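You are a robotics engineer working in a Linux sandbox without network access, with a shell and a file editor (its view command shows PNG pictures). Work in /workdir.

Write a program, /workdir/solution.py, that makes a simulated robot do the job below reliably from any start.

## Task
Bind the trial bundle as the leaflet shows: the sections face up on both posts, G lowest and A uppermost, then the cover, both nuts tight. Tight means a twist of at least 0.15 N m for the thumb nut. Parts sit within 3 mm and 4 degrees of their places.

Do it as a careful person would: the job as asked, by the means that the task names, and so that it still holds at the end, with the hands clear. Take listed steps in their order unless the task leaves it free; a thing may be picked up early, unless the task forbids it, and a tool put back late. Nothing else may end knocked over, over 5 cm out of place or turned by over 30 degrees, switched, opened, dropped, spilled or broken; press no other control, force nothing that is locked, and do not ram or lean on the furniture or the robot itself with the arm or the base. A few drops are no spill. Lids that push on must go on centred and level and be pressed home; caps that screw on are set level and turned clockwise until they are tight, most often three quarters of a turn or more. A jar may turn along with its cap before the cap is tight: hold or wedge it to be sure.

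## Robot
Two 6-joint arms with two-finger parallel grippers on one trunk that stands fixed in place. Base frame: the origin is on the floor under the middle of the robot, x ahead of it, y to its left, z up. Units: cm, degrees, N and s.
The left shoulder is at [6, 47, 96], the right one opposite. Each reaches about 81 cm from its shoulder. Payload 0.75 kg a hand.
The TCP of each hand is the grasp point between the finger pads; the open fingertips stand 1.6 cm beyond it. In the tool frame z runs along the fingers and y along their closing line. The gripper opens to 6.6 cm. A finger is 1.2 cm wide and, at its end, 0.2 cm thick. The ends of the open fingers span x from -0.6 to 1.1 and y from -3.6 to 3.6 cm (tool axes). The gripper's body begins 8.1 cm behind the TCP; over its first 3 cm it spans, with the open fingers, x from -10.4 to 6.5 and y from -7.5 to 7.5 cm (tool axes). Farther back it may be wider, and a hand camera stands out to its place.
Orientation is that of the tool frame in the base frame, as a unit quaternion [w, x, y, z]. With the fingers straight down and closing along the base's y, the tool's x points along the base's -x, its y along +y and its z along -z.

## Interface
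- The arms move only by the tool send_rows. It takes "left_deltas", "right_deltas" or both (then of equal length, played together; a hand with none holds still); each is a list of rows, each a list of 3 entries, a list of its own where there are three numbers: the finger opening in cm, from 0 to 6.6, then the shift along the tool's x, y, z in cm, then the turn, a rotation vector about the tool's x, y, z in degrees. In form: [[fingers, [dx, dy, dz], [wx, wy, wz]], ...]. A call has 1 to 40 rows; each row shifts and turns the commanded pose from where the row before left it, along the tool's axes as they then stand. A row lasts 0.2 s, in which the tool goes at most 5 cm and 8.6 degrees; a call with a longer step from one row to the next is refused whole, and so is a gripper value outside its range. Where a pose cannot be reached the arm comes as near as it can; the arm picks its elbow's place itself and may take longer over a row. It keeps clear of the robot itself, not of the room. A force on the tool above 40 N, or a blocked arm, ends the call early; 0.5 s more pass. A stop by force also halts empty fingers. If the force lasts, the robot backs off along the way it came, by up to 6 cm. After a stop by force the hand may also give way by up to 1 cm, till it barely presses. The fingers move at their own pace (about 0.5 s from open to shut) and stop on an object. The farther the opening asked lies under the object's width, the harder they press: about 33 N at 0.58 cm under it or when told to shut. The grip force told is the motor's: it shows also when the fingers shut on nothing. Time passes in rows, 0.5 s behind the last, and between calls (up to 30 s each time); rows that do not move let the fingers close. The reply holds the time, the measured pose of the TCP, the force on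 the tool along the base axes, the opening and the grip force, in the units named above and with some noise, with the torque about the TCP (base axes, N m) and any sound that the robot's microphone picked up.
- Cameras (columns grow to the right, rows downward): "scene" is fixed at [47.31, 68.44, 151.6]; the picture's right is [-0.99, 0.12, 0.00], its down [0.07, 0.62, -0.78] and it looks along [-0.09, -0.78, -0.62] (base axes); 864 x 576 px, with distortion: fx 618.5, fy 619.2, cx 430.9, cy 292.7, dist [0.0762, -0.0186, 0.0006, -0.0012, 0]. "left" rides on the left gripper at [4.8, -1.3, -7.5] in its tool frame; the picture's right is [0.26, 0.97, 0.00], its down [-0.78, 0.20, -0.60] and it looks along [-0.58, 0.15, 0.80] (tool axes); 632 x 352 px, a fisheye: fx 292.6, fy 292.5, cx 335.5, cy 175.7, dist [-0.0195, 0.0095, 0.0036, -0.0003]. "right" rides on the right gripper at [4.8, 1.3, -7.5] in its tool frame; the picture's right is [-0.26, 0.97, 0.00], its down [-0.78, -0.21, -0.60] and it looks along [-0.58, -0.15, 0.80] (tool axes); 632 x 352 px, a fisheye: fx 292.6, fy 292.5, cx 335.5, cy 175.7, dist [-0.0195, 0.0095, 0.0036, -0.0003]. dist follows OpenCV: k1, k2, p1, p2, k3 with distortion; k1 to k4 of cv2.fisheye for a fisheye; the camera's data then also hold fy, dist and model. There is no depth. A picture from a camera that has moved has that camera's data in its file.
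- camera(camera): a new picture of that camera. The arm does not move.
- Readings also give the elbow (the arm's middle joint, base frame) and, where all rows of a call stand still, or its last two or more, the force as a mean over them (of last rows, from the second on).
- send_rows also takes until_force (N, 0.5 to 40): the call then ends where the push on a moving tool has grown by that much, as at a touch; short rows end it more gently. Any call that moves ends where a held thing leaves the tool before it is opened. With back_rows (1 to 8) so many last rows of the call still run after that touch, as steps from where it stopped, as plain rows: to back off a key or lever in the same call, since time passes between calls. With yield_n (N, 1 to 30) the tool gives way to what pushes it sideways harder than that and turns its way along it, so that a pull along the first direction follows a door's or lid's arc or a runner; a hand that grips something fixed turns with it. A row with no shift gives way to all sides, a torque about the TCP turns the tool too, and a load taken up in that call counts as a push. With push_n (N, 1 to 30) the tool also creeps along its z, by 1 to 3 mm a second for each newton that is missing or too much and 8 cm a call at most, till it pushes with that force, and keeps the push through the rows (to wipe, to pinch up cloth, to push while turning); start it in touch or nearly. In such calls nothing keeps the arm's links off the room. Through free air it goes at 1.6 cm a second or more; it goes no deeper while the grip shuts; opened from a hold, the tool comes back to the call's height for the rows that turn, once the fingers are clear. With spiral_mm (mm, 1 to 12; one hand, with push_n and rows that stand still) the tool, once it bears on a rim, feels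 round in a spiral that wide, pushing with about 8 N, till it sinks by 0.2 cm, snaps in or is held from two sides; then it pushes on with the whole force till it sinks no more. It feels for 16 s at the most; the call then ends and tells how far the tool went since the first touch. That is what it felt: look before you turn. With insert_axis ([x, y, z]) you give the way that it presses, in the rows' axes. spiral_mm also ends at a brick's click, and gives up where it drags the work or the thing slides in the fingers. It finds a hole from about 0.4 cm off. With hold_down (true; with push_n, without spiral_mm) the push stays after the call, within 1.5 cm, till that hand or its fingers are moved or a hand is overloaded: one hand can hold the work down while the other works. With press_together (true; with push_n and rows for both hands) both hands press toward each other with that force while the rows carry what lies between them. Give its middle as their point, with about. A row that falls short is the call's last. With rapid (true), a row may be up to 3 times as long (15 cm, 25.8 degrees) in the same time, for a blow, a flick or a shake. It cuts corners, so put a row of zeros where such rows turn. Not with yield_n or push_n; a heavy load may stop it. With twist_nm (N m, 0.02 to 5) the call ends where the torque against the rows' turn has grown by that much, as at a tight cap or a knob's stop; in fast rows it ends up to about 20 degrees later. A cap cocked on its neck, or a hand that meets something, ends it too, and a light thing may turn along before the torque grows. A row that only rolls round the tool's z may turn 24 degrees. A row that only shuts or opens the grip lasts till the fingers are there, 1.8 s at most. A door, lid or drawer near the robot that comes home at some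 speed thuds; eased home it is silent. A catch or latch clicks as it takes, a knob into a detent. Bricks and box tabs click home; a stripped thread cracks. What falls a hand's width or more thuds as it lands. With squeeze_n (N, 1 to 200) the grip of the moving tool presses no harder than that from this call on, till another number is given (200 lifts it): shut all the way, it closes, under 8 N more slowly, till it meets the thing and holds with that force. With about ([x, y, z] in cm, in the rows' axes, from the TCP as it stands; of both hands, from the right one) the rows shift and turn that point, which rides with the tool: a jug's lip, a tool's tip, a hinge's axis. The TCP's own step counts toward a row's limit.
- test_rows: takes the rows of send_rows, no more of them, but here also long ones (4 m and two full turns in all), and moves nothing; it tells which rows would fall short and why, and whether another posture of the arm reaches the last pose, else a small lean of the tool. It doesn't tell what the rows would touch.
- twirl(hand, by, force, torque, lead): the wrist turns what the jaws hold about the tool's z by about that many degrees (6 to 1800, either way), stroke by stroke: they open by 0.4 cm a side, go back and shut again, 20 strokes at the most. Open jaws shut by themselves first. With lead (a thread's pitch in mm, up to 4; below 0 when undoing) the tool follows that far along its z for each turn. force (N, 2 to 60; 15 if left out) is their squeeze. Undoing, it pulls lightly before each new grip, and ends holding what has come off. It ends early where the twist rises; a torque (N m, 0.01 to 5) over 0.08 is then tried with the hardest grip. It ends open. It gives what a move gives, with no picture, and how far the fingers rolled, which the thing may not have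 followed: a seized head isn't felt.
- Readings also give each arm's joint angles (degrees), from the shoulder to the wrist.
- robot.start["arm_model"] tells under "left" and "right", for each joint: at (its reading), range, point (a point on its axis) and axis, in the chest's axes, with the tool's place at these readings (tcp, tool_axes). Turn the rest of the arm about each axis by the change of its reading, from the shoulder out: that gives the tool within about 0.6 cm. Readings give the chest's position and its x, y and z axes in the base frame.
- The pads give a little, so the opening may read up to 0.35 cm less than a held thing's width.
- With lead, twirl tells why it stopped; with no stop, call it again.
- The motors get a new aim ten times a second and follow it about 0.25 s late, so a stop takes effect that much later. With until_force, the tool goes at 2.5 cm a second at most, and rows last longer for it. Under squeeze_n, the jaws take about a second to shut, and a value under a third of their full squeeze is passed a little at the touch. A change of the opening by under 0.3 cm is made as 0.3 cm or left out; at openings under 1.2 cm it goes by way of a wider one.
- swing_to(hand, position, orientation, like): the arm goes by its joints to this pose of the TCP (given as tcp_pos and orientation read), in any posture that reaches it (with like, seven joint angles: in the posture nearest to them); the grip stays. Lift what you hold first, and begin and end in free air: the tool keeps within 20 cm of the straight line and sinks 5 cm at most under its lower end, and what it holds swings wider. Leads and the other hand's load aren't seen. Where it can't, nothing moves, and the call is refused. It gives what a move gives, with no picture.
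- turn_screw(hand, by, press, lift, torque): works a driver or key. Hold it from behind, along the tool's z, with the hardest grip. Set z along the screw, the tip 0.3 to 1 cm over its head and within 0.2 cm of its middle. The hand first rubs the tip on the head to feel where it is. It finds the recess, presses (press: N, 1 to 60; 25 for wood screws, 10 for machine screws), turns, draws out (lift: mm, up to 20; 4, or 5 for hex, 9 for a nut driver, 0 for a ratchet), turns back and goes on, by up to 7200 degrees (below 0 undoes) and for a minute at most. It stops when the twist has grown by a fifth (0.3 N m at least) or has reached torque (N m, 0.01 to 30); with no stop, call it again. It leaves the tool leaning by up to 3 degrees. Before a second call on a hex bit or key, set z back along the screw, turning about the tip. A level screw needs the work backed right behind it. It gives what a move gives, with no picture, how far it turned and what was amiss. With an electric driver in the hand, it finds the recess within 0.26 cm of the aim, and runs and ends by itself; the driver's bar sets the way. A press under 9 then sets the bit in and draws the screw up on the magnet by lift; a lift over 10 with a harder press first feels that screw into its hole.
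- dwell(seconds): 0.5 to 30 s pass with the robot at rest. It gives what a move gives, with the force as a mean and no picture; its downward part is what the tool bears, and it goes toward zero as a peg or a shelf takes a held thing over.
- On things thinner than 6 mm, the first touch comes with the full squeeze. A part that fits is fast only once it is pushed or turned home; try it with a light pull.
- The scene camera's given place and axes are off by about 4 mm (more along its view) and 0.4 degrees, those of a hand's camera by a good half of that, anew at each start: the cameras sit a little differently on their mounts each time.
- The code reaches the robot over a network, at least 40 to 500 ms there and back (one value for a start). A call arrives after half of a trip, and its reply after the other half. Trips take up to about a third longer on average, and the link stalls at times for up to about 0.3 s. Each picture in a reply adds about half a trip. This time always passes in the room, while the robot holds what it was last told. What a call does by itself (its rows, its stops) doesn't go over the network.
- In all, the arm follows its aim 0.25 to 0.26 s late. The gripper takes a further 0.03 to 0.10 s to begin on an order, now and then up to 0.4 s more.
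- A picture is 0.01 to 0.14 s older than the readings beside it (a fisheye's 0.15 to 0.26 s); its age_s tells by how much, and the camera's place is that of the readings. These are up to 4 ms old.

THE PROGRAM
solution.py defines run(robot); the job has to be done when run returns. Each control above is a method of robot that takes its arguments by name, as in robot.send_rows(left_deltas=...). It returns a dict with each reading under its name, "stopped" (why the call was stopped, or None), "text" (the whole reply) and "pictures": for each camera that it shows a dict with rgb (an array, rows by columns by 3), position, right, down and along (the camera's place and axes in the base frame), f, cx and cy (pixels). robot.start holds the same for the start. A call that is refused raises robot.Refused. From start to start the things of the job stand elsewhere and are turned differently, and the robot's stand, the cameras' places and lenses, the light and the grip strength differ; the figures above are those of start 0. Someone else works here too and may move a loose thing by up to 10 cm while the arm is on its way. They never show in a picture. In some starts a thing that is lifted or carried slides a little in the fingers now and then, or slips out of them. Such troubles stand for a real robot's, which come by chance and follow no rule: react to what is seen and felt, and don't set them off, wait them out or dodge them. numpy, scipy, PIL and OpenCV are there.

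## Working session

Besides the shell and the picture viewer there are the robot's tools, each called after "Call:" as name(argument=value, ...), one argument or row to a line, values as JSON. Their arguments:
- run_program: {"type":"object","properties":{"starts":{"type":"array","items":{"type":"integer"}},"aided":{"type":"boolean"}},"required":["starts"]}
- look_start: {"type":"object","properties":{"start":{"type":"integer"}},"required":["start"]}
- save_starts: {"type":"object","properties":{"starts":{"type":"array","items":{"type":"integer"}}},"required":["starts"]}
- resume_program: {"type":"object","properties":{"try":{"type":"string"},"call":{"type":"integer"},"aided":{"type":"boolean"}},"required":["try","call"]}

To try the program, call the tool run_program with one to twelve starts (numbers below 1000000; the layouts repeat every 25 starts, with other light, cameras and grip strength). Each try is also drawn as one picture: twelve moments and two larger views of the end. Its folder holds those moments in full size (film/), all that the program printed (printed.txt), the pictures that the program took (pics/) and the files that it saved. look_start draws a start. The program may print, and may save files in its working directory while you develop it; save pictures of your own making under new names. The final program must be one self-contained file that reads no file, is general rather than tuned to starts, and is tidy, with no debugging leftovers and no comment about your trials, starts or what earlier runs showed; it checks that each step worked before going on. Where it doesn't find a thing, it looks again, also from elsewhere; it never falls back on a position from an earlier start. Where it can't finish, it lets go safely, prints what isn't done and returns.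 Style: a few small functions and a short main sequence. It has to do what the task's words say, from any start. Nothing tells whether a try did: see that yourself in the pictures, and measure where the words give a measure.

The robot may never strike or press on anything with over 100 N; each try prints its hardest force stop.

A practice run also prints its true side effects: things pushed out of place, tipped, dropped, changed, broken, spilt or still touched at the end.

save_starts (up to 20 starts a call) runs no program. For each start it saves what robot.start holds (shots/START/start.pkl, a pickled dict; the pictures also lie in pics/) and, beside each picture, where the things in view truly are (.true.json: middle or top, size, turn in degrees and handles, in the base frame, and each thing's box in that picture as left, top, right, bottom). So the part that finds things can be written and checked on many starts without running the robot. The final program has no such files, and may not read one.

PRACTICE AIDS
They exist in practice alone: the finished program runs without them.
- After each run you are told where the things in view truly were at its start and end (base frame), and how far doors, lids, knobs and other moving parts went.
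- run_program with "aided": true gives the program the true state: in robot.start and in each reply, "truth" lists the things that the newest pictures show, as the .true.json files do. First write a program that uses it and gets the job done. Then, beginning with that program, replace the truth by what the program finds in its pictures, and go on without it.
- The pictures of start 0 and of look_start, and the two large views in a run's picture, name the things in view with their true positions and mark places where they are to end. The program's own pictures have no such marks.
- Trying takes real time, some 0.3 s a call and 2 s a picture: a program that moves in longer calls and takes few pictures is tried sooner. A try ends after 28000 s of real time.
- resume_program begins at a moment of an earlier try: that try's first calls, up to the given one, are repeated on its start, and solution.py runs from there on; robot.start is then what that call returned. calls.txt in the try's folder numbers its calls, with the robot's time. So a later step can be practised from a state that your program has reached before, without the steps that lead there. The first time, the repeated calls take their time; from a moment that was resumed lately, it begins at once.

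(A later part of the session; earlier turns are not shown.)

Call:
run_program(
  starts=[9,12,20,3,18,6,1,7,2,8,10,13],
  aided=true,
)

```text
start 9: the program ran to its end; ended at 1793 s after 850 calls; force stops 0; side effects: none; picture: runs/038_start9/film.png
truly, at the start (base frame, cm): costs section middle [47.9, 8.9, 83.5], turned -179.0 degrees; exhibits section middle [40.8, -41.9, 83.5], turned -7.0 degrees; letters section middle [47.8, 19.9, 83.5], turned -179.0 degrees; reports section middle [39.5, -52.8, 83.5], turned -7.0 degrees; statements section middle [48.0, 3.4, 83.5], turned -179.0 degrees; orders section middle [40.2, -47.4, 83.5], turned -7.0 degrees; pleadings section middle [47.8, 14.4, 83.5], turned -179.0 degrees; front cover middle [38.9, -58.3, 83.1], turned -7.0 degrees; thumb nut middle [57.7, -2.6, 74.6], turned 10.0 degrees; thumb nut middle [34.7, -23.2, 74.6], turned 83.0 degrees; paper sorter middle [47.9, 11.7, 76.5], turned -89.0 degrees; back board middle [53.5, -20.0, 82.7], turned -90.0 degrees
truly, at the end (base frame, cm): costs section middle [52.8, -20.0, 80.4], turned -90.0 degrees; exhibits section middle [52.8, -20.0, 80.9], turned -90.0 degrees; letters section middle [52.8, -20.0, 81.5], turned -90.0 degrees; reports section middle [52.8, -20.0, 82.2], turned -90.0 degrees; statements section middle [52.8, -20.0, 82.8], turned -90.0 degrees; orders section middle [52.8, -20.0, 83.4], turned -90.0 degrees; pleadings section middle [52.8, -20.0, 83.8], turned -90.0 degrees; front cover middle [53.5, -20.0, 84.2], turned -90.0 degrees; thumb nut middle [59.7, -16.0, 84.9], turned 13.0 degrees; thumb nut middle [59.7, -24.0, 84.9], turned -166.0 degrees
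DONE

start 12: the program ran to its end; ended at 1327 s after 557 calls; force stops 0; side effects: none; picture: runs/038_start12/film.png
truly, at the start (base frame, cm): costs section middle [43.0, 12.0, 83.5], turned -180.0 degrees; exhibits section middle [35.1, -39.5, 83.5], turned 25.0 degrees; letters section middle [43.0, 23.0, 83.5], turned -180.0 degrees; reports section middle [39.7, -49.5, 83.5], turned 25.0 degrees; statements section middle [43.1, 6.5, 83.5], turned -180.0 degrees; orders section middle [37.4, -44.5, 83.5], turned 25.0 degrees; pleadings section middle [43.0, 17.5, 83.5], turned -180.0 degrees; front cover middle [42.0, -54.5, 83.1], turned 25.0 degrees; thumb nut middle [26.7, -26.8, 74.6], turned 46.0 degrees; thumb nut middle [18.3, -4.2, 74.6], turned -104.0 degrees; back board middle [38.5, -15.0, 82.7], turned -90.0 degrees; paper sorter middle [43.0, 14.8, 76.5], turned -90.0 degrees; leaflet middle [69.0, -15.8, 87.3], turned -85.0 degrees
truly, at the end (base frame, cm): costs section middle [37.8, -15.0, 80.5], turned -90.0 degrees; exhibits section middle [37.7, -15.0, 81.0], turned -90.0 degrees; letters section middle [37.8, -15.0, 81.6], turned -90.0 degrees; reports section middle [37.8, -15.0, 82.2], turned -90.0 degrees; statements section middle [37.8, -14.9, 82.8], turned -90.0 degrees; orders section middle [37.7, -15.0, 83.4], turned -90.0 degrees; pleadings section middle [37.8, -14.9, 83.8], turned -90.0 degrees; front cover middle [38.5, -15.0, 84.2], turned -90.0 degrees; thumb nut middle [26.7, -26.8, 74.6], turned 46.0 degrees; thumb nut middle [18.3, -4.2, 74.6], turned -104.0 degrees
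  STOP 104 send_rows stopped in row 5 (right hand): the held thing left the tool; the comma
FAIL 551 Unfinished("a nut can't be taken up") pick_nut<bind<run

start 20: the program ran to its end; ended at 320 s after 193 calls; force stops 0; side effects: none; picture: runs/038_start20/film.png
truly, at the start (base frame, cm): costs section middle [37.3, 13.5, 83.5], turned -176.0 degrees; exhibits section middle [42.6, -38.9, 83.5], turned 21.0 degrees; letters section middle [36.6, 24.4, 83.5], turned -176.0 degrees; reports section middle [46.5, -49.2, 83.5], turned 21.0 degrees; statements section middle [37.6, 8.0, 83.5], turned -176.0 degrees; orders section middle [44.6, -44.1, 83.5], turned 21.0 degrees; pleadings section middle [36.9, 19.0, 83.5], turned -176.0 degrees; front cover middle [48.4, -54.4, 83.1], turned 21.0 degrees; thumb nut middle [23.7, -11.1, 74.6], turned 84.0 degrees; thumb nut middle [37.7, -31.4, 74.6], turned -2.0 degrees; paper sorter middle [45.5, -46.7, 76.5], turned -69.0 degrees; paper sorter middle [37.1, 16.2, 76.5], turned -86.0 degrees
truly, at the end (base frame, cm): costs section middle [21.6, -13.7, 74.2], turned -91.0 degrees; exhibits section middle [42.6, -38.9, 83.5], turned 21.0 degrees; letters section middle [36.6, 24.4, 83.5], turned -176.0 degrees; reports section middle [46.5, -49.2, 83.5], turned 21.0 degrees; statements section middle [37.6, 8.0, 83.5], turned -176.0 degrees; orders section middle [44.6, -44.1, 83.5], turned 21.0 degrees; pleadings section middle [36.9, 19.0, 83.5], turned -176.0 degrees; front cover middle [48.4, -54.4, 83.1], turned 21.0 degrees; thumb nut middle [37.7, -31.4, 74.6], turned -2.0 degrees
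FAIL 183 Unfinished("section G doesn't go onto the posts") thread<lay<run

start 3: the program ran to its end; ended at 1654 s after 813 calls; force stops 0; side effects: none; picture: runs/038_start3/film.png
truly, at the start (base frame, cm): costs section middle [48.0, 15.0, 83.5], turned 158.0 degrees; exhibits section middle [38.7, -34.0, 83.5], turned 30.0 degrees; letters section middle [52.1, 25.2, 83.5], turned 158.0 degrees; reports section middle [44.2, -43.5, 83.5], turned 30.0 degrees; statements section middle [46.0, 9.9, 83.5], turned 158.0 degrees; orders section middle [41.4, -38.8, 83.5], turned 30.0 degrees; pleadings section middle [50.1, 20.1, 83.5], turned 158.0 degrees; front cover middle [47.0, -48.3, 83.1], turned 30.0 degrees; thumb nut middle [31.6, -20.9, 74.6], turned 79.0 degrees; thumb nut middle [45.0, -0.3, 74.6], turned 115.0 degrees; paper sorter middle [49.0, 17.6, 76.5], turned -112.0 degrees; back board middle [48.5, -15.0, 82.7], turned -90.0 degrees
truly, at the end (base frame, cm): costs section middle [47.8, -15.1, 80.5], turned -90.0 degrees; exhibits section middle [47.8, -15.1, 81.0], turned -90.0 degrees; letters section middle [47.8, -14.9, 81.6], turned -91.0 degrees; reports section middle [47.8, -15.0, 82.2], turned -91.0 degrees; statements section middle [47.8, -15.0, 82.8], turned -90.0 degrees; orders section middle [47.8, -15.0, 83.4], turned -90.0 degrees; pleadings section middle [47.8, -15.0, 83.8], turned -90.0 degrees; front cover middle [48.6, -15.0, 84.2], turned -90.0 degrees; thumb nut middle [54.7, -19.1, 85.0], turned -65.0 degrees; thumb nut middle [54.7, -11.1, 84.9], turned 16.0 degrees
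DONE

start 18: the program ran to its end; ended at 1642 s after 886 calls; force stops 0; side effects: none; picture: runs/038_start18/film.png
truly, at the start (base frame, cm): costs section middle [36.7, 11.3, 83.5], turned 179.0 degrees; exhibits section middle [47.3, -35.1, 83.5], turned -32.0 degrees; letters section middle [36.9, 22.3, 83.5], turned 179.0 degrees; reports section middle [41.5, -44.4, 83.5], turned -32.0 degrees; statements section middle [36.7, 5.8, 83.5], turned 179.0 degrees; orders section middle [44.4, -39.7, 83.5], turned -32.0 degrees; pleadings section middle [36.8, 16.8, 83.5], turned 179.0 degrees; front cover middle [38.6, -49.1, 83.1], turned -32.0 degrees; thumb nut middle [45.1, 0.8, 74.6], turned 108.0 degrees; thumb nut middle [31.3, -3.2, 74.6], turned 147.0 degrees; back board middle [48.5, -15.0, 82.7], turned -90.0 degrees; paper sorter middle [36.8, 14.0, 76.5], turned -91.0 degrees; paper sorter middle [42.9, -42.1, 76.5], turned -122.0 degrees
truly, at the end (base frame, cm): costs section middle [47.8, -14.9, 80.5], turned -90.0 degrees; exhibits section middle [47.8, -14.9, 81.0], turned -90.0 degrees; letters section middle [47.8, -14.9, 81.5], turned -90.0 degrees; reports section middle [47.8, -14.9, 82.2], turned -90.0 degrees; statements section middle [47.8, -14.9, 82.8], turned -90.0 degrees; orders section middle [47.8, -14.9, 83.4], turned -90.0 degrees; pleadings section middle [47.8, -14.9, 83.8], turned -90.0 degrees; front cover middle [48.5, -14.8, 84.2], turned -91.0 degrees; thumb nut middle [54.7, -10.9, 84.9], turned -153.0 degrees; thumb nut middle [54.7, -18.9, 85.0], turned 85.0 degrees
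DONE

start 6: the program ran to its end; ended at 1482 s after 698 calls; force stops 0; side effects: none; picture: runs/038_start6/film.png
truly, at the start (base frame, cm): costs section middle [40.3, 3.9, 83.5], turned -149.0 degrees; exhibits section middle [51.3, -43.1, 83.5], turned -2.0 degrees; letters section middle [34.6, 13.3, 83.5], turned -149.0 degrees; reports section middle [51.1, -54.1, 83.5], turned -2.0 degrees; statements section middle [43.2, -0.8, 83.5], turned -149.0 degrees; orders section middle [51.2, -48.6, 83.5], turned -2.0 degrees; pleadings section middle [37.5, 8.6, 83.5], turned -149.0 degrees; front cover middle [50.9, -59.6, 83.1], turned -2.0 degrees; thumb nut middle [38.1, -23.7, 74.6], turned 37.0 degrees; thumb nut middle [37.6, -36.0, 74.6], turned 97.0 degrees; paper sorter middle [38.9, 6.2, 76.5], turned -59.0 degrees; back board middle [48.5, -25.0, 82.7], turned -90.0 degrees
truly, at the end (base frame, cm): costs section middle [47.9, -24.9, 80.5], turned -90.0 degrees; exhibits section middle [47.9, -24.8, 81.0], turned -90.0 degrees; letters section middle [47.9, -24.8, 81.5], turned -90.0 degrees; reports section middle [47.8, -24.9, 82.2], turned -90.0 degrees; statements section middle [47.9, -24.9, 82.8], turned -90.0 degrees; orders section middle [48.0, -24.9, 83.4], turned -90.0 degrees; pleadings section middle [47.9, -24.9, 83.8], turned -89.0 degrees; front cover middle [48.6, -24.9, 84.2], turned -90.0 degrees; thumb nut middle [54.8, -28.9, 84.9], turned -134.0 degrees; thumb nut middle [54.8, -20.9, 84.9], turned 14.0 degrees
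  STOP 439 send_rows stopped in row 11 (right hand): the held thing left the tool; the comm
DONE

start 1: the program ran to its end; ended at 1641 s after 781 calls; force stops 0; side effects: none; picture: runs/038_start1/film.png
truly, at the start (base frame, cm): costs section middle [40.8, 3.5, 83.5], turned -153.0 degrees; exhibits section middle [44.3, -49.8, 83.5], turned -18.0 degrees; letters section middle [35.9, 13.3, 83.5], turned -153.0 degrees; reports section middle [40.9, -60.2, 83.5], turned -18.0 degrees; statements section middle [43.3, -1.4, 83.5], turned -153.0 degrees; orders section middle [42.6, -55.0, 83.5], turned -18.0 degrees; pleadings section middle [38.4, 8.4, 83.5], turned -153.0 degrees; front cover middle [39.2, -65.5, 83.1], turned -18.0 degrees; thumb nut middle [38.7, -16.4, 74.6], turned -33.0 degrees; thumb nut middle [37.8, -30.5, 74.6], turned -178.0 degrees; back board middle [48.5, -25.0, 82.7], turned -90.0 degrees; paper sorter middle [39.6, 5.9, 76.5], turned -63.0 degrees; leaflet middle [75.5, -13.5, 87.3], turned -91.0 degrees
truly, at the end (base frame, cm): costs section middle [47.8, -25.0, 80.5], turned -90.0 degrees; exhibits section middle [47.8, -24.9, 81.0], turned -90.0 degrees; letters section middle [47.8, -24.9, 81.5], turned -90.0 degrees; reports section middle [47.8, -24.9, 82.2], turned -90.0 degrees; statements section middle [47.9, -24.9, 82.8], turned -90.0 degrees; orders section middle [47.9, -24.8, 83.4], turned -90.0 degrees; pleadings section middle [47.8, -25.0, 83.8], turned -90.0 degrees; front cover middle [48.6, -25.0, 84.2], turned -90.0 degrees; thumb nut middle [54.7, -28.9, 84.9], turned -89.0 degrees; thumb nut middle [54.8, -20.9, 84.9], turned 125.0 degrees
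DONE

start 7: the program ran to its end; ended at 1413 s after 697 calls; force stops 0; side effects: none; picture: runs/038_start7/film.png
truly, at the start (base frame, cm): costs section middle [47.7, 2.5, 83.5], turned 167.0 degrees; exhibits section middle [41.5, -47.7, 83.5], turned -15.0 degrees; letters section middle [50.2, 13.2, 83.5], turned 167.0 degrees; reports section middle [38.7, -58.3, 83.5], turned -15.0 degrees; statements section middle [46.5, -2.9, 83.5], turned 167.0 degrees; orders section middle [40.1, -53.0, 83.5], turned -15.0 degrees; pleadings section middle [48.9, 7.8, 83.5], turned 167.0 degrees; front cover middle [37.3, -63.7, 83.1], turned -15.0 degrees; thumb nut middle [34.0, -39.5, 74.6], turned 163.0 degrees; thumb nut middle [40.5, -40.2, 74.6], turned 117.0 degrees; back board middle [43.5, -25.0, 82.7], turned -90.0 degrees; paper sorter middle [48.3, 5.1, 76.5], turned -103.0 degrees; leaflet middle [65.7, -30.5, 87.3], turned -84.0 degrees
truly, at the end (base frame, cm): costs section middle [42.8, -25.1, 80.5], turned -90.0 degrees; exhibits section middle [42.8, -25.1, 81.0], turned -90.0 degrees; letters section middle [42.8, -25.1, 81.5], turned -90.0 degrees; reports section middle [42.9, -25.0, 82.2], turned -90.0 degrees; statements section middle [42.8, -25.1, 82.8], turned -90.0 degrees; orders section middle [42.9, -25.1, 83.4], turned -90.0 degrees; pleadings section middle [42.8, -25.1, 83.8], turned -90.0 degrees; front cover middle [43.5, -25.1, 84.2], turned -90.0 degrees; thumb nut middle [49.8, -21.1, 84.9], turned 21.0 degrees; thumb nut middle [49.7, -29.1, 84.9], turned -43.0 degrees
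DONE

start 2: the program ran to its end; ended at 1479 s after 802 calls; force stops 0; side effects: none; picture: runs/038_start2/film.png
truly, at the start (base frame, cm): costs section middle [45.7, 8.5, 83.5], turned -164.0 degrees; exhibits section middle [41.9, -36.2, 83.5], turned -11.0 degrees; letters section middle [42.6, 19.1, 83.5], turned -164.0 degrees; reports section middle [39.7, -47.0, 83.5], turned -11.0 degrees; statements section middle [47.2, 3.2, 83.5], turned -164.0 degrees; orders section middle [40.8, -41.6, 83.5], turned -11.0 degrees; pleadings section middle [44.2, 13.8, 83.5], turned -164.0 degrees; front cover middle [38.6, -52.4, 83.1], turned -11.0 degrees; thumb nut middle [40.4, -6.1, 74.6], turned -70.0 degrees; thumb nut middle [40.5, -21.3, 74.6], turned -74.0 degrees; back board middle [53.5, -20.0, 82.7], turned -90.0 degrees; paper sorter middle [44.9, 11.2, 76.5], turned -74.0 degrees; paper sorter middle [40.3, -44.3, 76.5], turned -101.0 degrees
truly, at the end (base frame, cm): costs section middle [52.9, -20.1, 80.5], turned -90.0 degrees; exhibits section middle [52.9, -20.1, 81.0], turned -90.0 degrees; letters section middle [53.0, -20.0, 81.5], turned -90.0 degrees; reports section middle [52.9, -20.0, 82.2], turned -90.0 degrees; statements section middle [53.0, -20.1, 82.8], turned -90.0 degrees; orders section middle [53.0, -20.1, 83.4], turned -90.0 degrees; pleadings section middle [52.9, -20.1, 83.8], turned -90.0 degrees; front cover middle [53.7, -20.1, 84.2], turned -90.0 degrees; thumb nut middle [59.8, -24.1, 84.9], turned -54.0 degrees; thumb nut middle [59.8, -16.1, 84.9], turned -147.0 degrees
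  STOP 608 send_rows stopped in row 3 (right hand): the held thing left the tool; the comma
DONE

start 8: the program ran to its end; ended at 1572 s after 786 calls; force stops 0; side effects: none; picture: runs/038_start8/film.png
truly, at the start (base frame, cm): costs section middle [47.2, 11.7, 83.5], turned 178.0 degrees; exhibits section middle [42.2, -37.3, 83.5], turned -10.0 degrees; letters section middle [47.7, 22.7, 83.5], turned 178.0 degrees; reports section middle [40.4, -48.1, 83.5], turned -10.0 degrees; statements section middle [47.0, 6.2, 83.5], turned 178.0 degrees; orders section middle [41.3, -42.7, 83.5], turned -10.0 degrees; pleadings section middle [47.4, 17.2, 83.5], turned 178.0 degrees; front cover middle [39.4, -53.5, 83.1], turned -10.0 degrees; thumb nut middle [36.1, -18.1, 74.6], turned -93.0 degrees; thumb nut middle [31.8, -4.4, 74.6], turned -78.0 degrees; back board middle [48.5, -15.0, 82.7], turned -90.0 degrees; paper sorter middle [47.3, 14.4, 76.5], turned -92.0 degrees; paper sorter middle [40.8, -45.4, 76.5], turned -100.0 degrees
truly, at the end (base frame, cm): costs section middle [47.8, -15.1, 80.4], turned -90.0 degrees; exhibits section middle [47.8, -15.1, 80.9], turned -90.0 degrees; letters section middle [47.8, -15.1, 81.5], turned -90.0 degrees; reports section middle [47.9, -15.0, 82.2], turned -90.0 degrees; statements section middle [47.9, -15.0, 82.8], turned -90.0 degrees; orders section middle [47.8, -15.0, 83.4], turned -90.0 degrees; pleadings section middle [47.8, -15.0, 83.8], turned -90.0 degrees; front cover middle [48.6, -15.1, 84.2], turned -90.0 degrees; thumb nut middle [54.8, -19.1, 84.9], turned -174.0 degrees; thumb nut middle [54.8, -11.1, 84.9], turned 24.0 degrees
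DONE

start 10: the program ran to its end; ended at 1369 s after 692 calls; force stops 0; side effects: none; picture: runs/038_start10/film.png
truly, at the start (base frame, cm): costs section middle [48.8, 8.7, 83.5], turned 175.0 degrees; exhibits section middle [47.8, -44.9, 83.5], turned -31.0 degrees; letters section middle [49.8, 19.7, 83.5], turned 175.0 degrees; reports section middle [42.1, -54.3, 83.5], turned -31.0 degrees; statements section middle [48.4, 3.3, 83.5], turned 175.0 degrees; orders section middle [45.0, -49.6, 83.5], turned -31.0 degrees; pleadings section middle [49.3, 14.2, 83.5], turned 175.0 degrees; front cover middle [39.2, -59.0, 83.1], turned -31.0 degrees; thumb nut middle [30.7, -10.5, 74.6], turned -147.0 degrees; thumb nut middle [50.6, -36.4, 74.6], turned 178.0 degrees; back board middle [43.5, -20.0, 82.7], turned -90.0 degrees; paper sorter middle [49.1, 11.5, 76.5], turned -95.0 degrees; leaflet middle [70.1, -26.5, 87.3], turned -89.0 degrees
truly, at the end (base frame, cm): costs section middle [42.8, -19.8, 80.5], turned -90.0 degrees; exhibits section middle [42.8, -19.8, 81.0], turned -90.0 degrees; letters section middle [42.8, -19.8, 81.6], turned -91.0 degrees; reports section middle [42.8, -19.8, 82.2], turned -90.0 degrees; statements section middle [42.7, -20.0, 82.8], turned -90.0 degrees; orders section middle [42.7, -19.8, 83.4], turned -90.0 degrees; pleadings section middle [42.8, -19.8, 83.8], turned -90.0 degrees; front cover middle [43.4, -19.9, 84.2], turned -90.0 degrees; thumb nut middle [49.6, -23.9, 85.0], turned -176.0 degrees; thumb nut middle [49.7, -15.9, 84.9], turned -14.0 degrees
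  STOP 95 send_rows stopped in row 5 (right hand): the held thing left the tool; the comma
DONE

start 13: the program ran to its end; ended at 2059 s after 1131 calls; force stops 0; side effects: none; picture: runs/038_start13/film.png
truly, at the start (base frame, cm): costs section middle [39.6, 18.1, 83.5], turned 154.0 degrees; exhibits section middle [52.2, -34.0, 83.5], turned 6.0 degrees; letters section middle [44.4, 28.0, 83.5], turned 154.0 degrees; reports section middle [53.3, -45.0, 83.5], turned 6.0 degrees; statements section middle [37.2, 13.2, 83.5], turned 154.0 degrees; orders section middle [52.8, -39.5, 83.5], turned 6.0 degrees; pleadings section middle [42.0, 23.1, 83.5], turned 154.0 degrees; front cover middle [53.9, -50.4, 83.1], turned 6.0 degrees; thumb nut middle [33.4, -7.8, 74.6], turned -97.0 degrees; thumb nut middle [36.0, -22.8, 74.6], turned -71.0 degrees; paper sorter middle [40.8, 20.6, 76.5], turned -116.0 degrees; paper sorter middle [53.0, -42.2, 76.5], turned -84.0 degrees
truly, at the end (base frame, cm): costs section middle [47.8, -9.9, 80.4], turned -90.0 degrees; exhibits section middle [47.8, -9.9, 80.9], turned -90.0 degrees; letters section middle [47.8, -9.9, 81.5], turned -90.0 degrees; reports section middle [47.9, -9.9, 82.2], turned -90.0 degrees; statements section middle [47.8, -9.9, 82.8], turned -90.0 degrees; orders section middle [47.8, -9.9, 83.4], turned -90.0 degrees; pleadings section middle [47.8, -9.8, 83.8], turned -91.0 degrees; front cover middle [48.5, -9.8, 84.2], turned -91.0 degrees; thumb nut middle [54.7, -14.0, 84.9], turned -48.0 degrees; thumb nut middle [54.7, -6.0, 84.9], turned 159.0 degrees
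DONE
```

```bash
cd /workdir && ls && ls src dev | head -80 && wc -l src/* && cat dev/f.sh dev/r.sh dev/build.sh
```

```text
dev
geo2.pkl
pics
runs
shots
solution.py
src
start0
view
dev:
__pycache__
b1.py
b2.py
build.sh
cam.py
col2.py
colstat.py
core.py
core_old.py
creep.py
d2.py
dry.py
dv.py
err1.py
err2.py
f.sh
feas.py
fing.py
geo1.py
geo2.py
geo3.py
geo4.py
id1.py
kin.py
layouts.py
lib0.py
lk.py
lk2.py
mont.py
n1.py
n10.py
n11.py
n2.py
n3.py
n4.py
n5.py
n6.py
n7.py
n8.py
n9.py
o1.py
p1.py
p2.py
r.sh
rep.py
rig.py
sheet.py
slips.py
sol_main.py
t1.py
t10.py
t11.py
t12.py
t13.py
t14.py
t15.py
t16.py
t17.py
t18.py
t19.py
t2.py
t20.py
t21.py
t22.py
t3.py
t4.py
t5.py
t6.py
t7.py
t8.py
t9.py
topdown.py
truths.py

src:
00_head.py
10_space.py
20_things.py
30_vision.py
   13 src/00_head.py
   75 src/10_space.py
  117 src/20_things.py
  194 src/30_vision.py
  195 src/40_arm.py
  162 src/50_room.py
  118 src/60_survey.py
  323 src/70_plates.py
  361 src/80_nuts.py
   34 src/90_main.py
 1592 total
#!/bin/bash
# f.sh run start : compact log
grep -v '^  File\|^    \|Traceback\|^$\|^core' /workdir/runs/$1_start$2/log.txt | tr -s ' ' | sed 's/\[ /[/g; s/ \]/]/g' | sed -E 's/^([0-9]+ stroke [0-9]+) .* ([0-9]+:[^ ]+ (SLIP )?T.*)/\1 \2/; s/(\.[0-9]{2})[0-9]+/\1/g' | cut -c1-${3:-130}
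#!/bin/bash
# r.sh run start from to [hand] : compact replies
H=${5:-right}
awk -v a=$3 -v b=$4 '/^#[0-9]+ /{n=substr($1,2)+0; p=(n>=a&&n<=b)} p' /workdir/runs/$1_start$2/replies.txt | grep -v "^clock\|^chest\|_elbow\|_orientation\|_torque\|_grasp" | grep -v "^$([ $H = right ] && echo left || echo right)_" | tr '\n' ' ' | sed "s/#/\n#/g; s/send<//g; s/send_rows//g; s/${H}_//g; s/wrist_force/F/g; s/gripper_width/w/g; s/joint angles/J/g; s/tcp_pos/p/g; s/, / /g; s/'//g" | cut -c1-${6:-200}; echo
#!/bin/bash
cd /workdir && cat src/[0-9]*.py > dev/core.py
```

```bash
cd /workdir && dev/f.sh 038 12 200 | tail -40; echo ------; dev/f.sh 038 20 200 | tail -40
```

```text
446 pinch right [176.61 -22.18 -1.43] 0.01 7.14 [63.57 41.35 90.31 24.68 58.63 -128.26]
447 pinch left [181.81 -19.08 -0.03] 0.18 8.19 [68.46 55.35 60.72 18.91 71.59 -116.97]
451 spots [0.42] [19.83 -3.93 74.]
451 nut 15 [45 54] [19.22 -3.87 73.91] [-0. 0. 1.] T[18.3, -4.2][74.0, 75.3] y-104 t0
459 grip 3.47 [-0.28 -0.41 -1.6 0.25 0.46 -0.47]
460 pinch right [186.95 -35.83 9.12] 0.11 8.29 [62.81 55.49 66.92 24.4 86.47 -129.1]
461 pinch left [181.68 -23.27 -0.08] 0.09 8.87 [67.21 55.71 61.26 22.61 73.2 -119.65]
464 spots [0.49] [19.83 -3.68 74.]
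464 nut 6 [43 54] [19.28 -3.87 73.96] [-0. -0. 1.] 
472 grip 3.47 [-0.68 -0.12 -1.47 0.63 0.61 -0.46]
473 pinch right [176.91 -25.58 -0.52] -0.02 7.87 [63.12 43.65 86.79 26.63 62.75 -129.07]
474 pinch left [181.86 -22.86 0.25] 0.11 8.75 [67.24 55.27 61.95 22.46 72.44 -119.64]
477 spots [0.44] [19.83 -3.68 74.]
477 nut 16 [47 54] [19.24 -3.89 73.94] [-0. -0. 1.] 
485 grip 3.47 [-0.51 -0.42 -1.68 0.41 0.55 -0.21]
486 pinch right [177.35 -26.03 -0.96] -0.02 8.05 [62.95 43.71 86.91 27.16 62.78 -130.13]
487 pinch left [181.84 -23.25 -0.23] 0.10 8.83 [67.22 55.79 61.03 22.54 73.39 -119.38]
490 spots [0.44] [19.58 -3.94 74.]
490 nut 7 [48 54] [19.26 -3.83 73.96] [-0. 0. 1.] 
498 grip 3.47 [-0.43 -0.38 -1.45 0.1 0.44 -0.3]
499 pinch right [186.91 -36.05 9.62] 0.18 7.96 [62.81 55.89 66.13 24.32 87.27 -128.62]
500 pinch left [181.31 -22.96 -0.09] 0.09 8.91 [67.28 55.61 61.27 22.25 73.24 -119.79]
503 spots [0.51] [19.83 -3.68 74.]
503 nut 5 [42 54] [19.27 -3.89 73.93] [-0. -0. 1.] 
511 grip 3.47 [-0.67 -0.16 -1.58 0.27 0.39 -0.56]
512 pinch right [177.05 -25.12 0.29] -0.02 7.80 [63.43 43.87 86.25 25.69 63.28 -128.02]
513 pinch left [181.78 -23.07 0.45] 0.12 8.76 [67.17 55.31 61.98 22.74 72.36 -119.97]
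516 spots [0.42] [19.58 -3.69 74.]
516 nut 6 [49 54] [19.24 -3.89 73.95] [-0. -0. 1.] 
524 grip 3.47 [-0.48 -0.41 -1.74 0.36 0.41 -0.41]
525 pinch right [177.27 -25.84 -0.68] -0.01 7.66 [63.05 43.72 86.78 26.84 62.91 -129.65]
526 pinch left [181.57 -23.19 0.5] 0.10 8.88 [67.16 55.34 61.91 22.82 72.5 -120.2]
529 spots [0.4] [19.83 -3.68 74.]
529 nut 16 [48 54] [19.22 -3.87 73.92] [-0. 0. 1.] 
537 grip 3.47 [-0.52 -0.42 -1.66 0.19 0.59 -0.48]
538 pinch right [177.18 -26.14 -0.82] -0.01 7.69 [62.95 43.8 86.79 27.21 62.91 -129.92]
539 pinch left [181.35 -23.62 0.47] 0.09 8.95 [67.04 55.58 61.6 23.11 72.92 -120.56]
542 spots [0.48] [19.83 -3.68 74.]
542 nut 5 [42 54] [19.29 -3.83 73.93] [-0. 0. 1.] 
550 grip 3.47 [-0.49 -0.45 -1.61 0.52 0.57 -0.49]
------
== survey at call 36 cpu 13
40 hover section G left [42 44 80 81 142 145 0 0] [0.2 0.25 -0.27 0.23 -0.54 0.14]
71 held section G [201 240] [-0.41 -0.78 0.09 -0.79 1. -1.69] 1
81 holes [0.02 0.14 0.44 -0.04 0.14 0.46] true [0.16 0.3 0.78] yaw 0 tilt 6
91 holes [-0.12 0.12 0.45 -0.19 0.12 0.46] true [-0.03 0.2 0.9] yaw 0 tilt 5
97 holes [-0.05 0.1 0.59 -0.08 0.1 0.58] true [0.17 0.18 1.1] yaw -1 tilt 5
100 holes [0.21 -0.07 -0.26 0.25 -0.07 -0.33] true [0.37 -0.02 0.1] yaw -1 tilt 5
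104 holes [-0.06 0.1 0.26 -0.13 0.1 0.26] true [0.03 0.1 0.54] yaw 0 tilt 8
108 held section G [207 266] [-0.05 -0.11 -0.12 -0.12 0.48 0.05] 6
108 holes [-0.09 -0.13 0.48 -0.13 -0.13 0.49] true [0.06 -0.12 0.88] yaw -1 tilt 6
118 held section G [207 266] [0.02 0.01 -0.04 0.04 0.22 0.04] 6
118 holes [0.07 0.09 0.38 0.04 0.09 0.42] true [0.26 0.08 0.78] yaw -1 tilt 6
121 holes [0.09 -0.09 -0.43 0.12 -0.09 -0.4] true [0.16 -0.12 -0.12] yaw -1 tilt 6
131 held section G [192 266] [-0.1 0.11 -0.3 -0.62 1.33 0.52] 6
131 holes [-0.25 0.28 0.25 -0.33 0.28 0.19] true [-0.15 0.28 0.56] yaw -1 tilt 7
137 held section G [180 266] [-0.03 0.05 -0.04 0.08 0.16 0.37] 6
137 holes [-0.11 0.02 0.48 -0.14 0.02 0.49] true [0.06 0.18 0.88] yaw -1 tilt 6
141 held section G [190 266] [0.04 -0.09 -0.04 -0.13 0.32 -0.32] 6
141 holes [-0. -0.04 0.42 0.02 -0.04 0.4] true [0.16 0.08 0.78] yaw -1 tilt 6
144 held section G [189 266] [-0. 0.06 0.41 -0.43 -2.13 0.03] 6
144 holes [0.17 -0.18 -0.3 0.18 -0.18 -0.4] true [0.37 -0.12 0.1] yaw -1 tilt 5
154 held section G [175 266] [-0.02 0.09 -0.34 0.07 1.59 0.43] 6
154 holes [-0.05 -0.05 0.08 -0.07 -0.05 0.14] true [0.13 -0.02 0.34] yaw -1 tilt 8
157 held section G [176 265] [0. 0.01 0.52 -0.54 -2.57 -0.04] 6
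157 holes [0.21 -0.16 -0.12 0.2 -0.16 -0.22] true [0.46 -0.12 -0.02] yaw -1 tilt 6
165 held section G [156 266] [-0.03 -0. -0.42 0.6 1.95 0.31] 6
165 holes [-0.14 0.07 0.05 -0.15 0.07 0.13] true [0.11 0.08 0.22] yaw -1 tilt 9
173 held section G [174 266] [-0.01 -0.01 -0.18 -0.13 1.09 -0.08] 6
173 holes [-0.12 -0.07 0.31 -0.11 -0.07 0.32] true [0.14 -0.04 0.56] yaw -2 tilt 7
176 held section G [171 266] [-0.03 0.01 0.51 -0.64 -2.59 -0.16] 6
176 holes [0.11 -0.04 -0.18 0.1 -0.05 -0.32] true [0.37 -0.02 0.1] yaw -1 tilt 5
180 held section G [165 266] [0.04 0.07 -0.4 0.54 1.97 0.39] 6
180 holes [0.01 0.03 0.14 -0.02 0.03 0.19] true [0.33 0.08 0.44] yaw -1 tilt 8
183 held section G [155 265] [-0.06 -0.09 0.3 0.01 -1.56 -0.24] 6
183 holes [-0.05 -0.01 -0.61 -0.05 -0.01 -0.52] true [0.14 -0.14 -0.34] yaw -2 tilt 7
```

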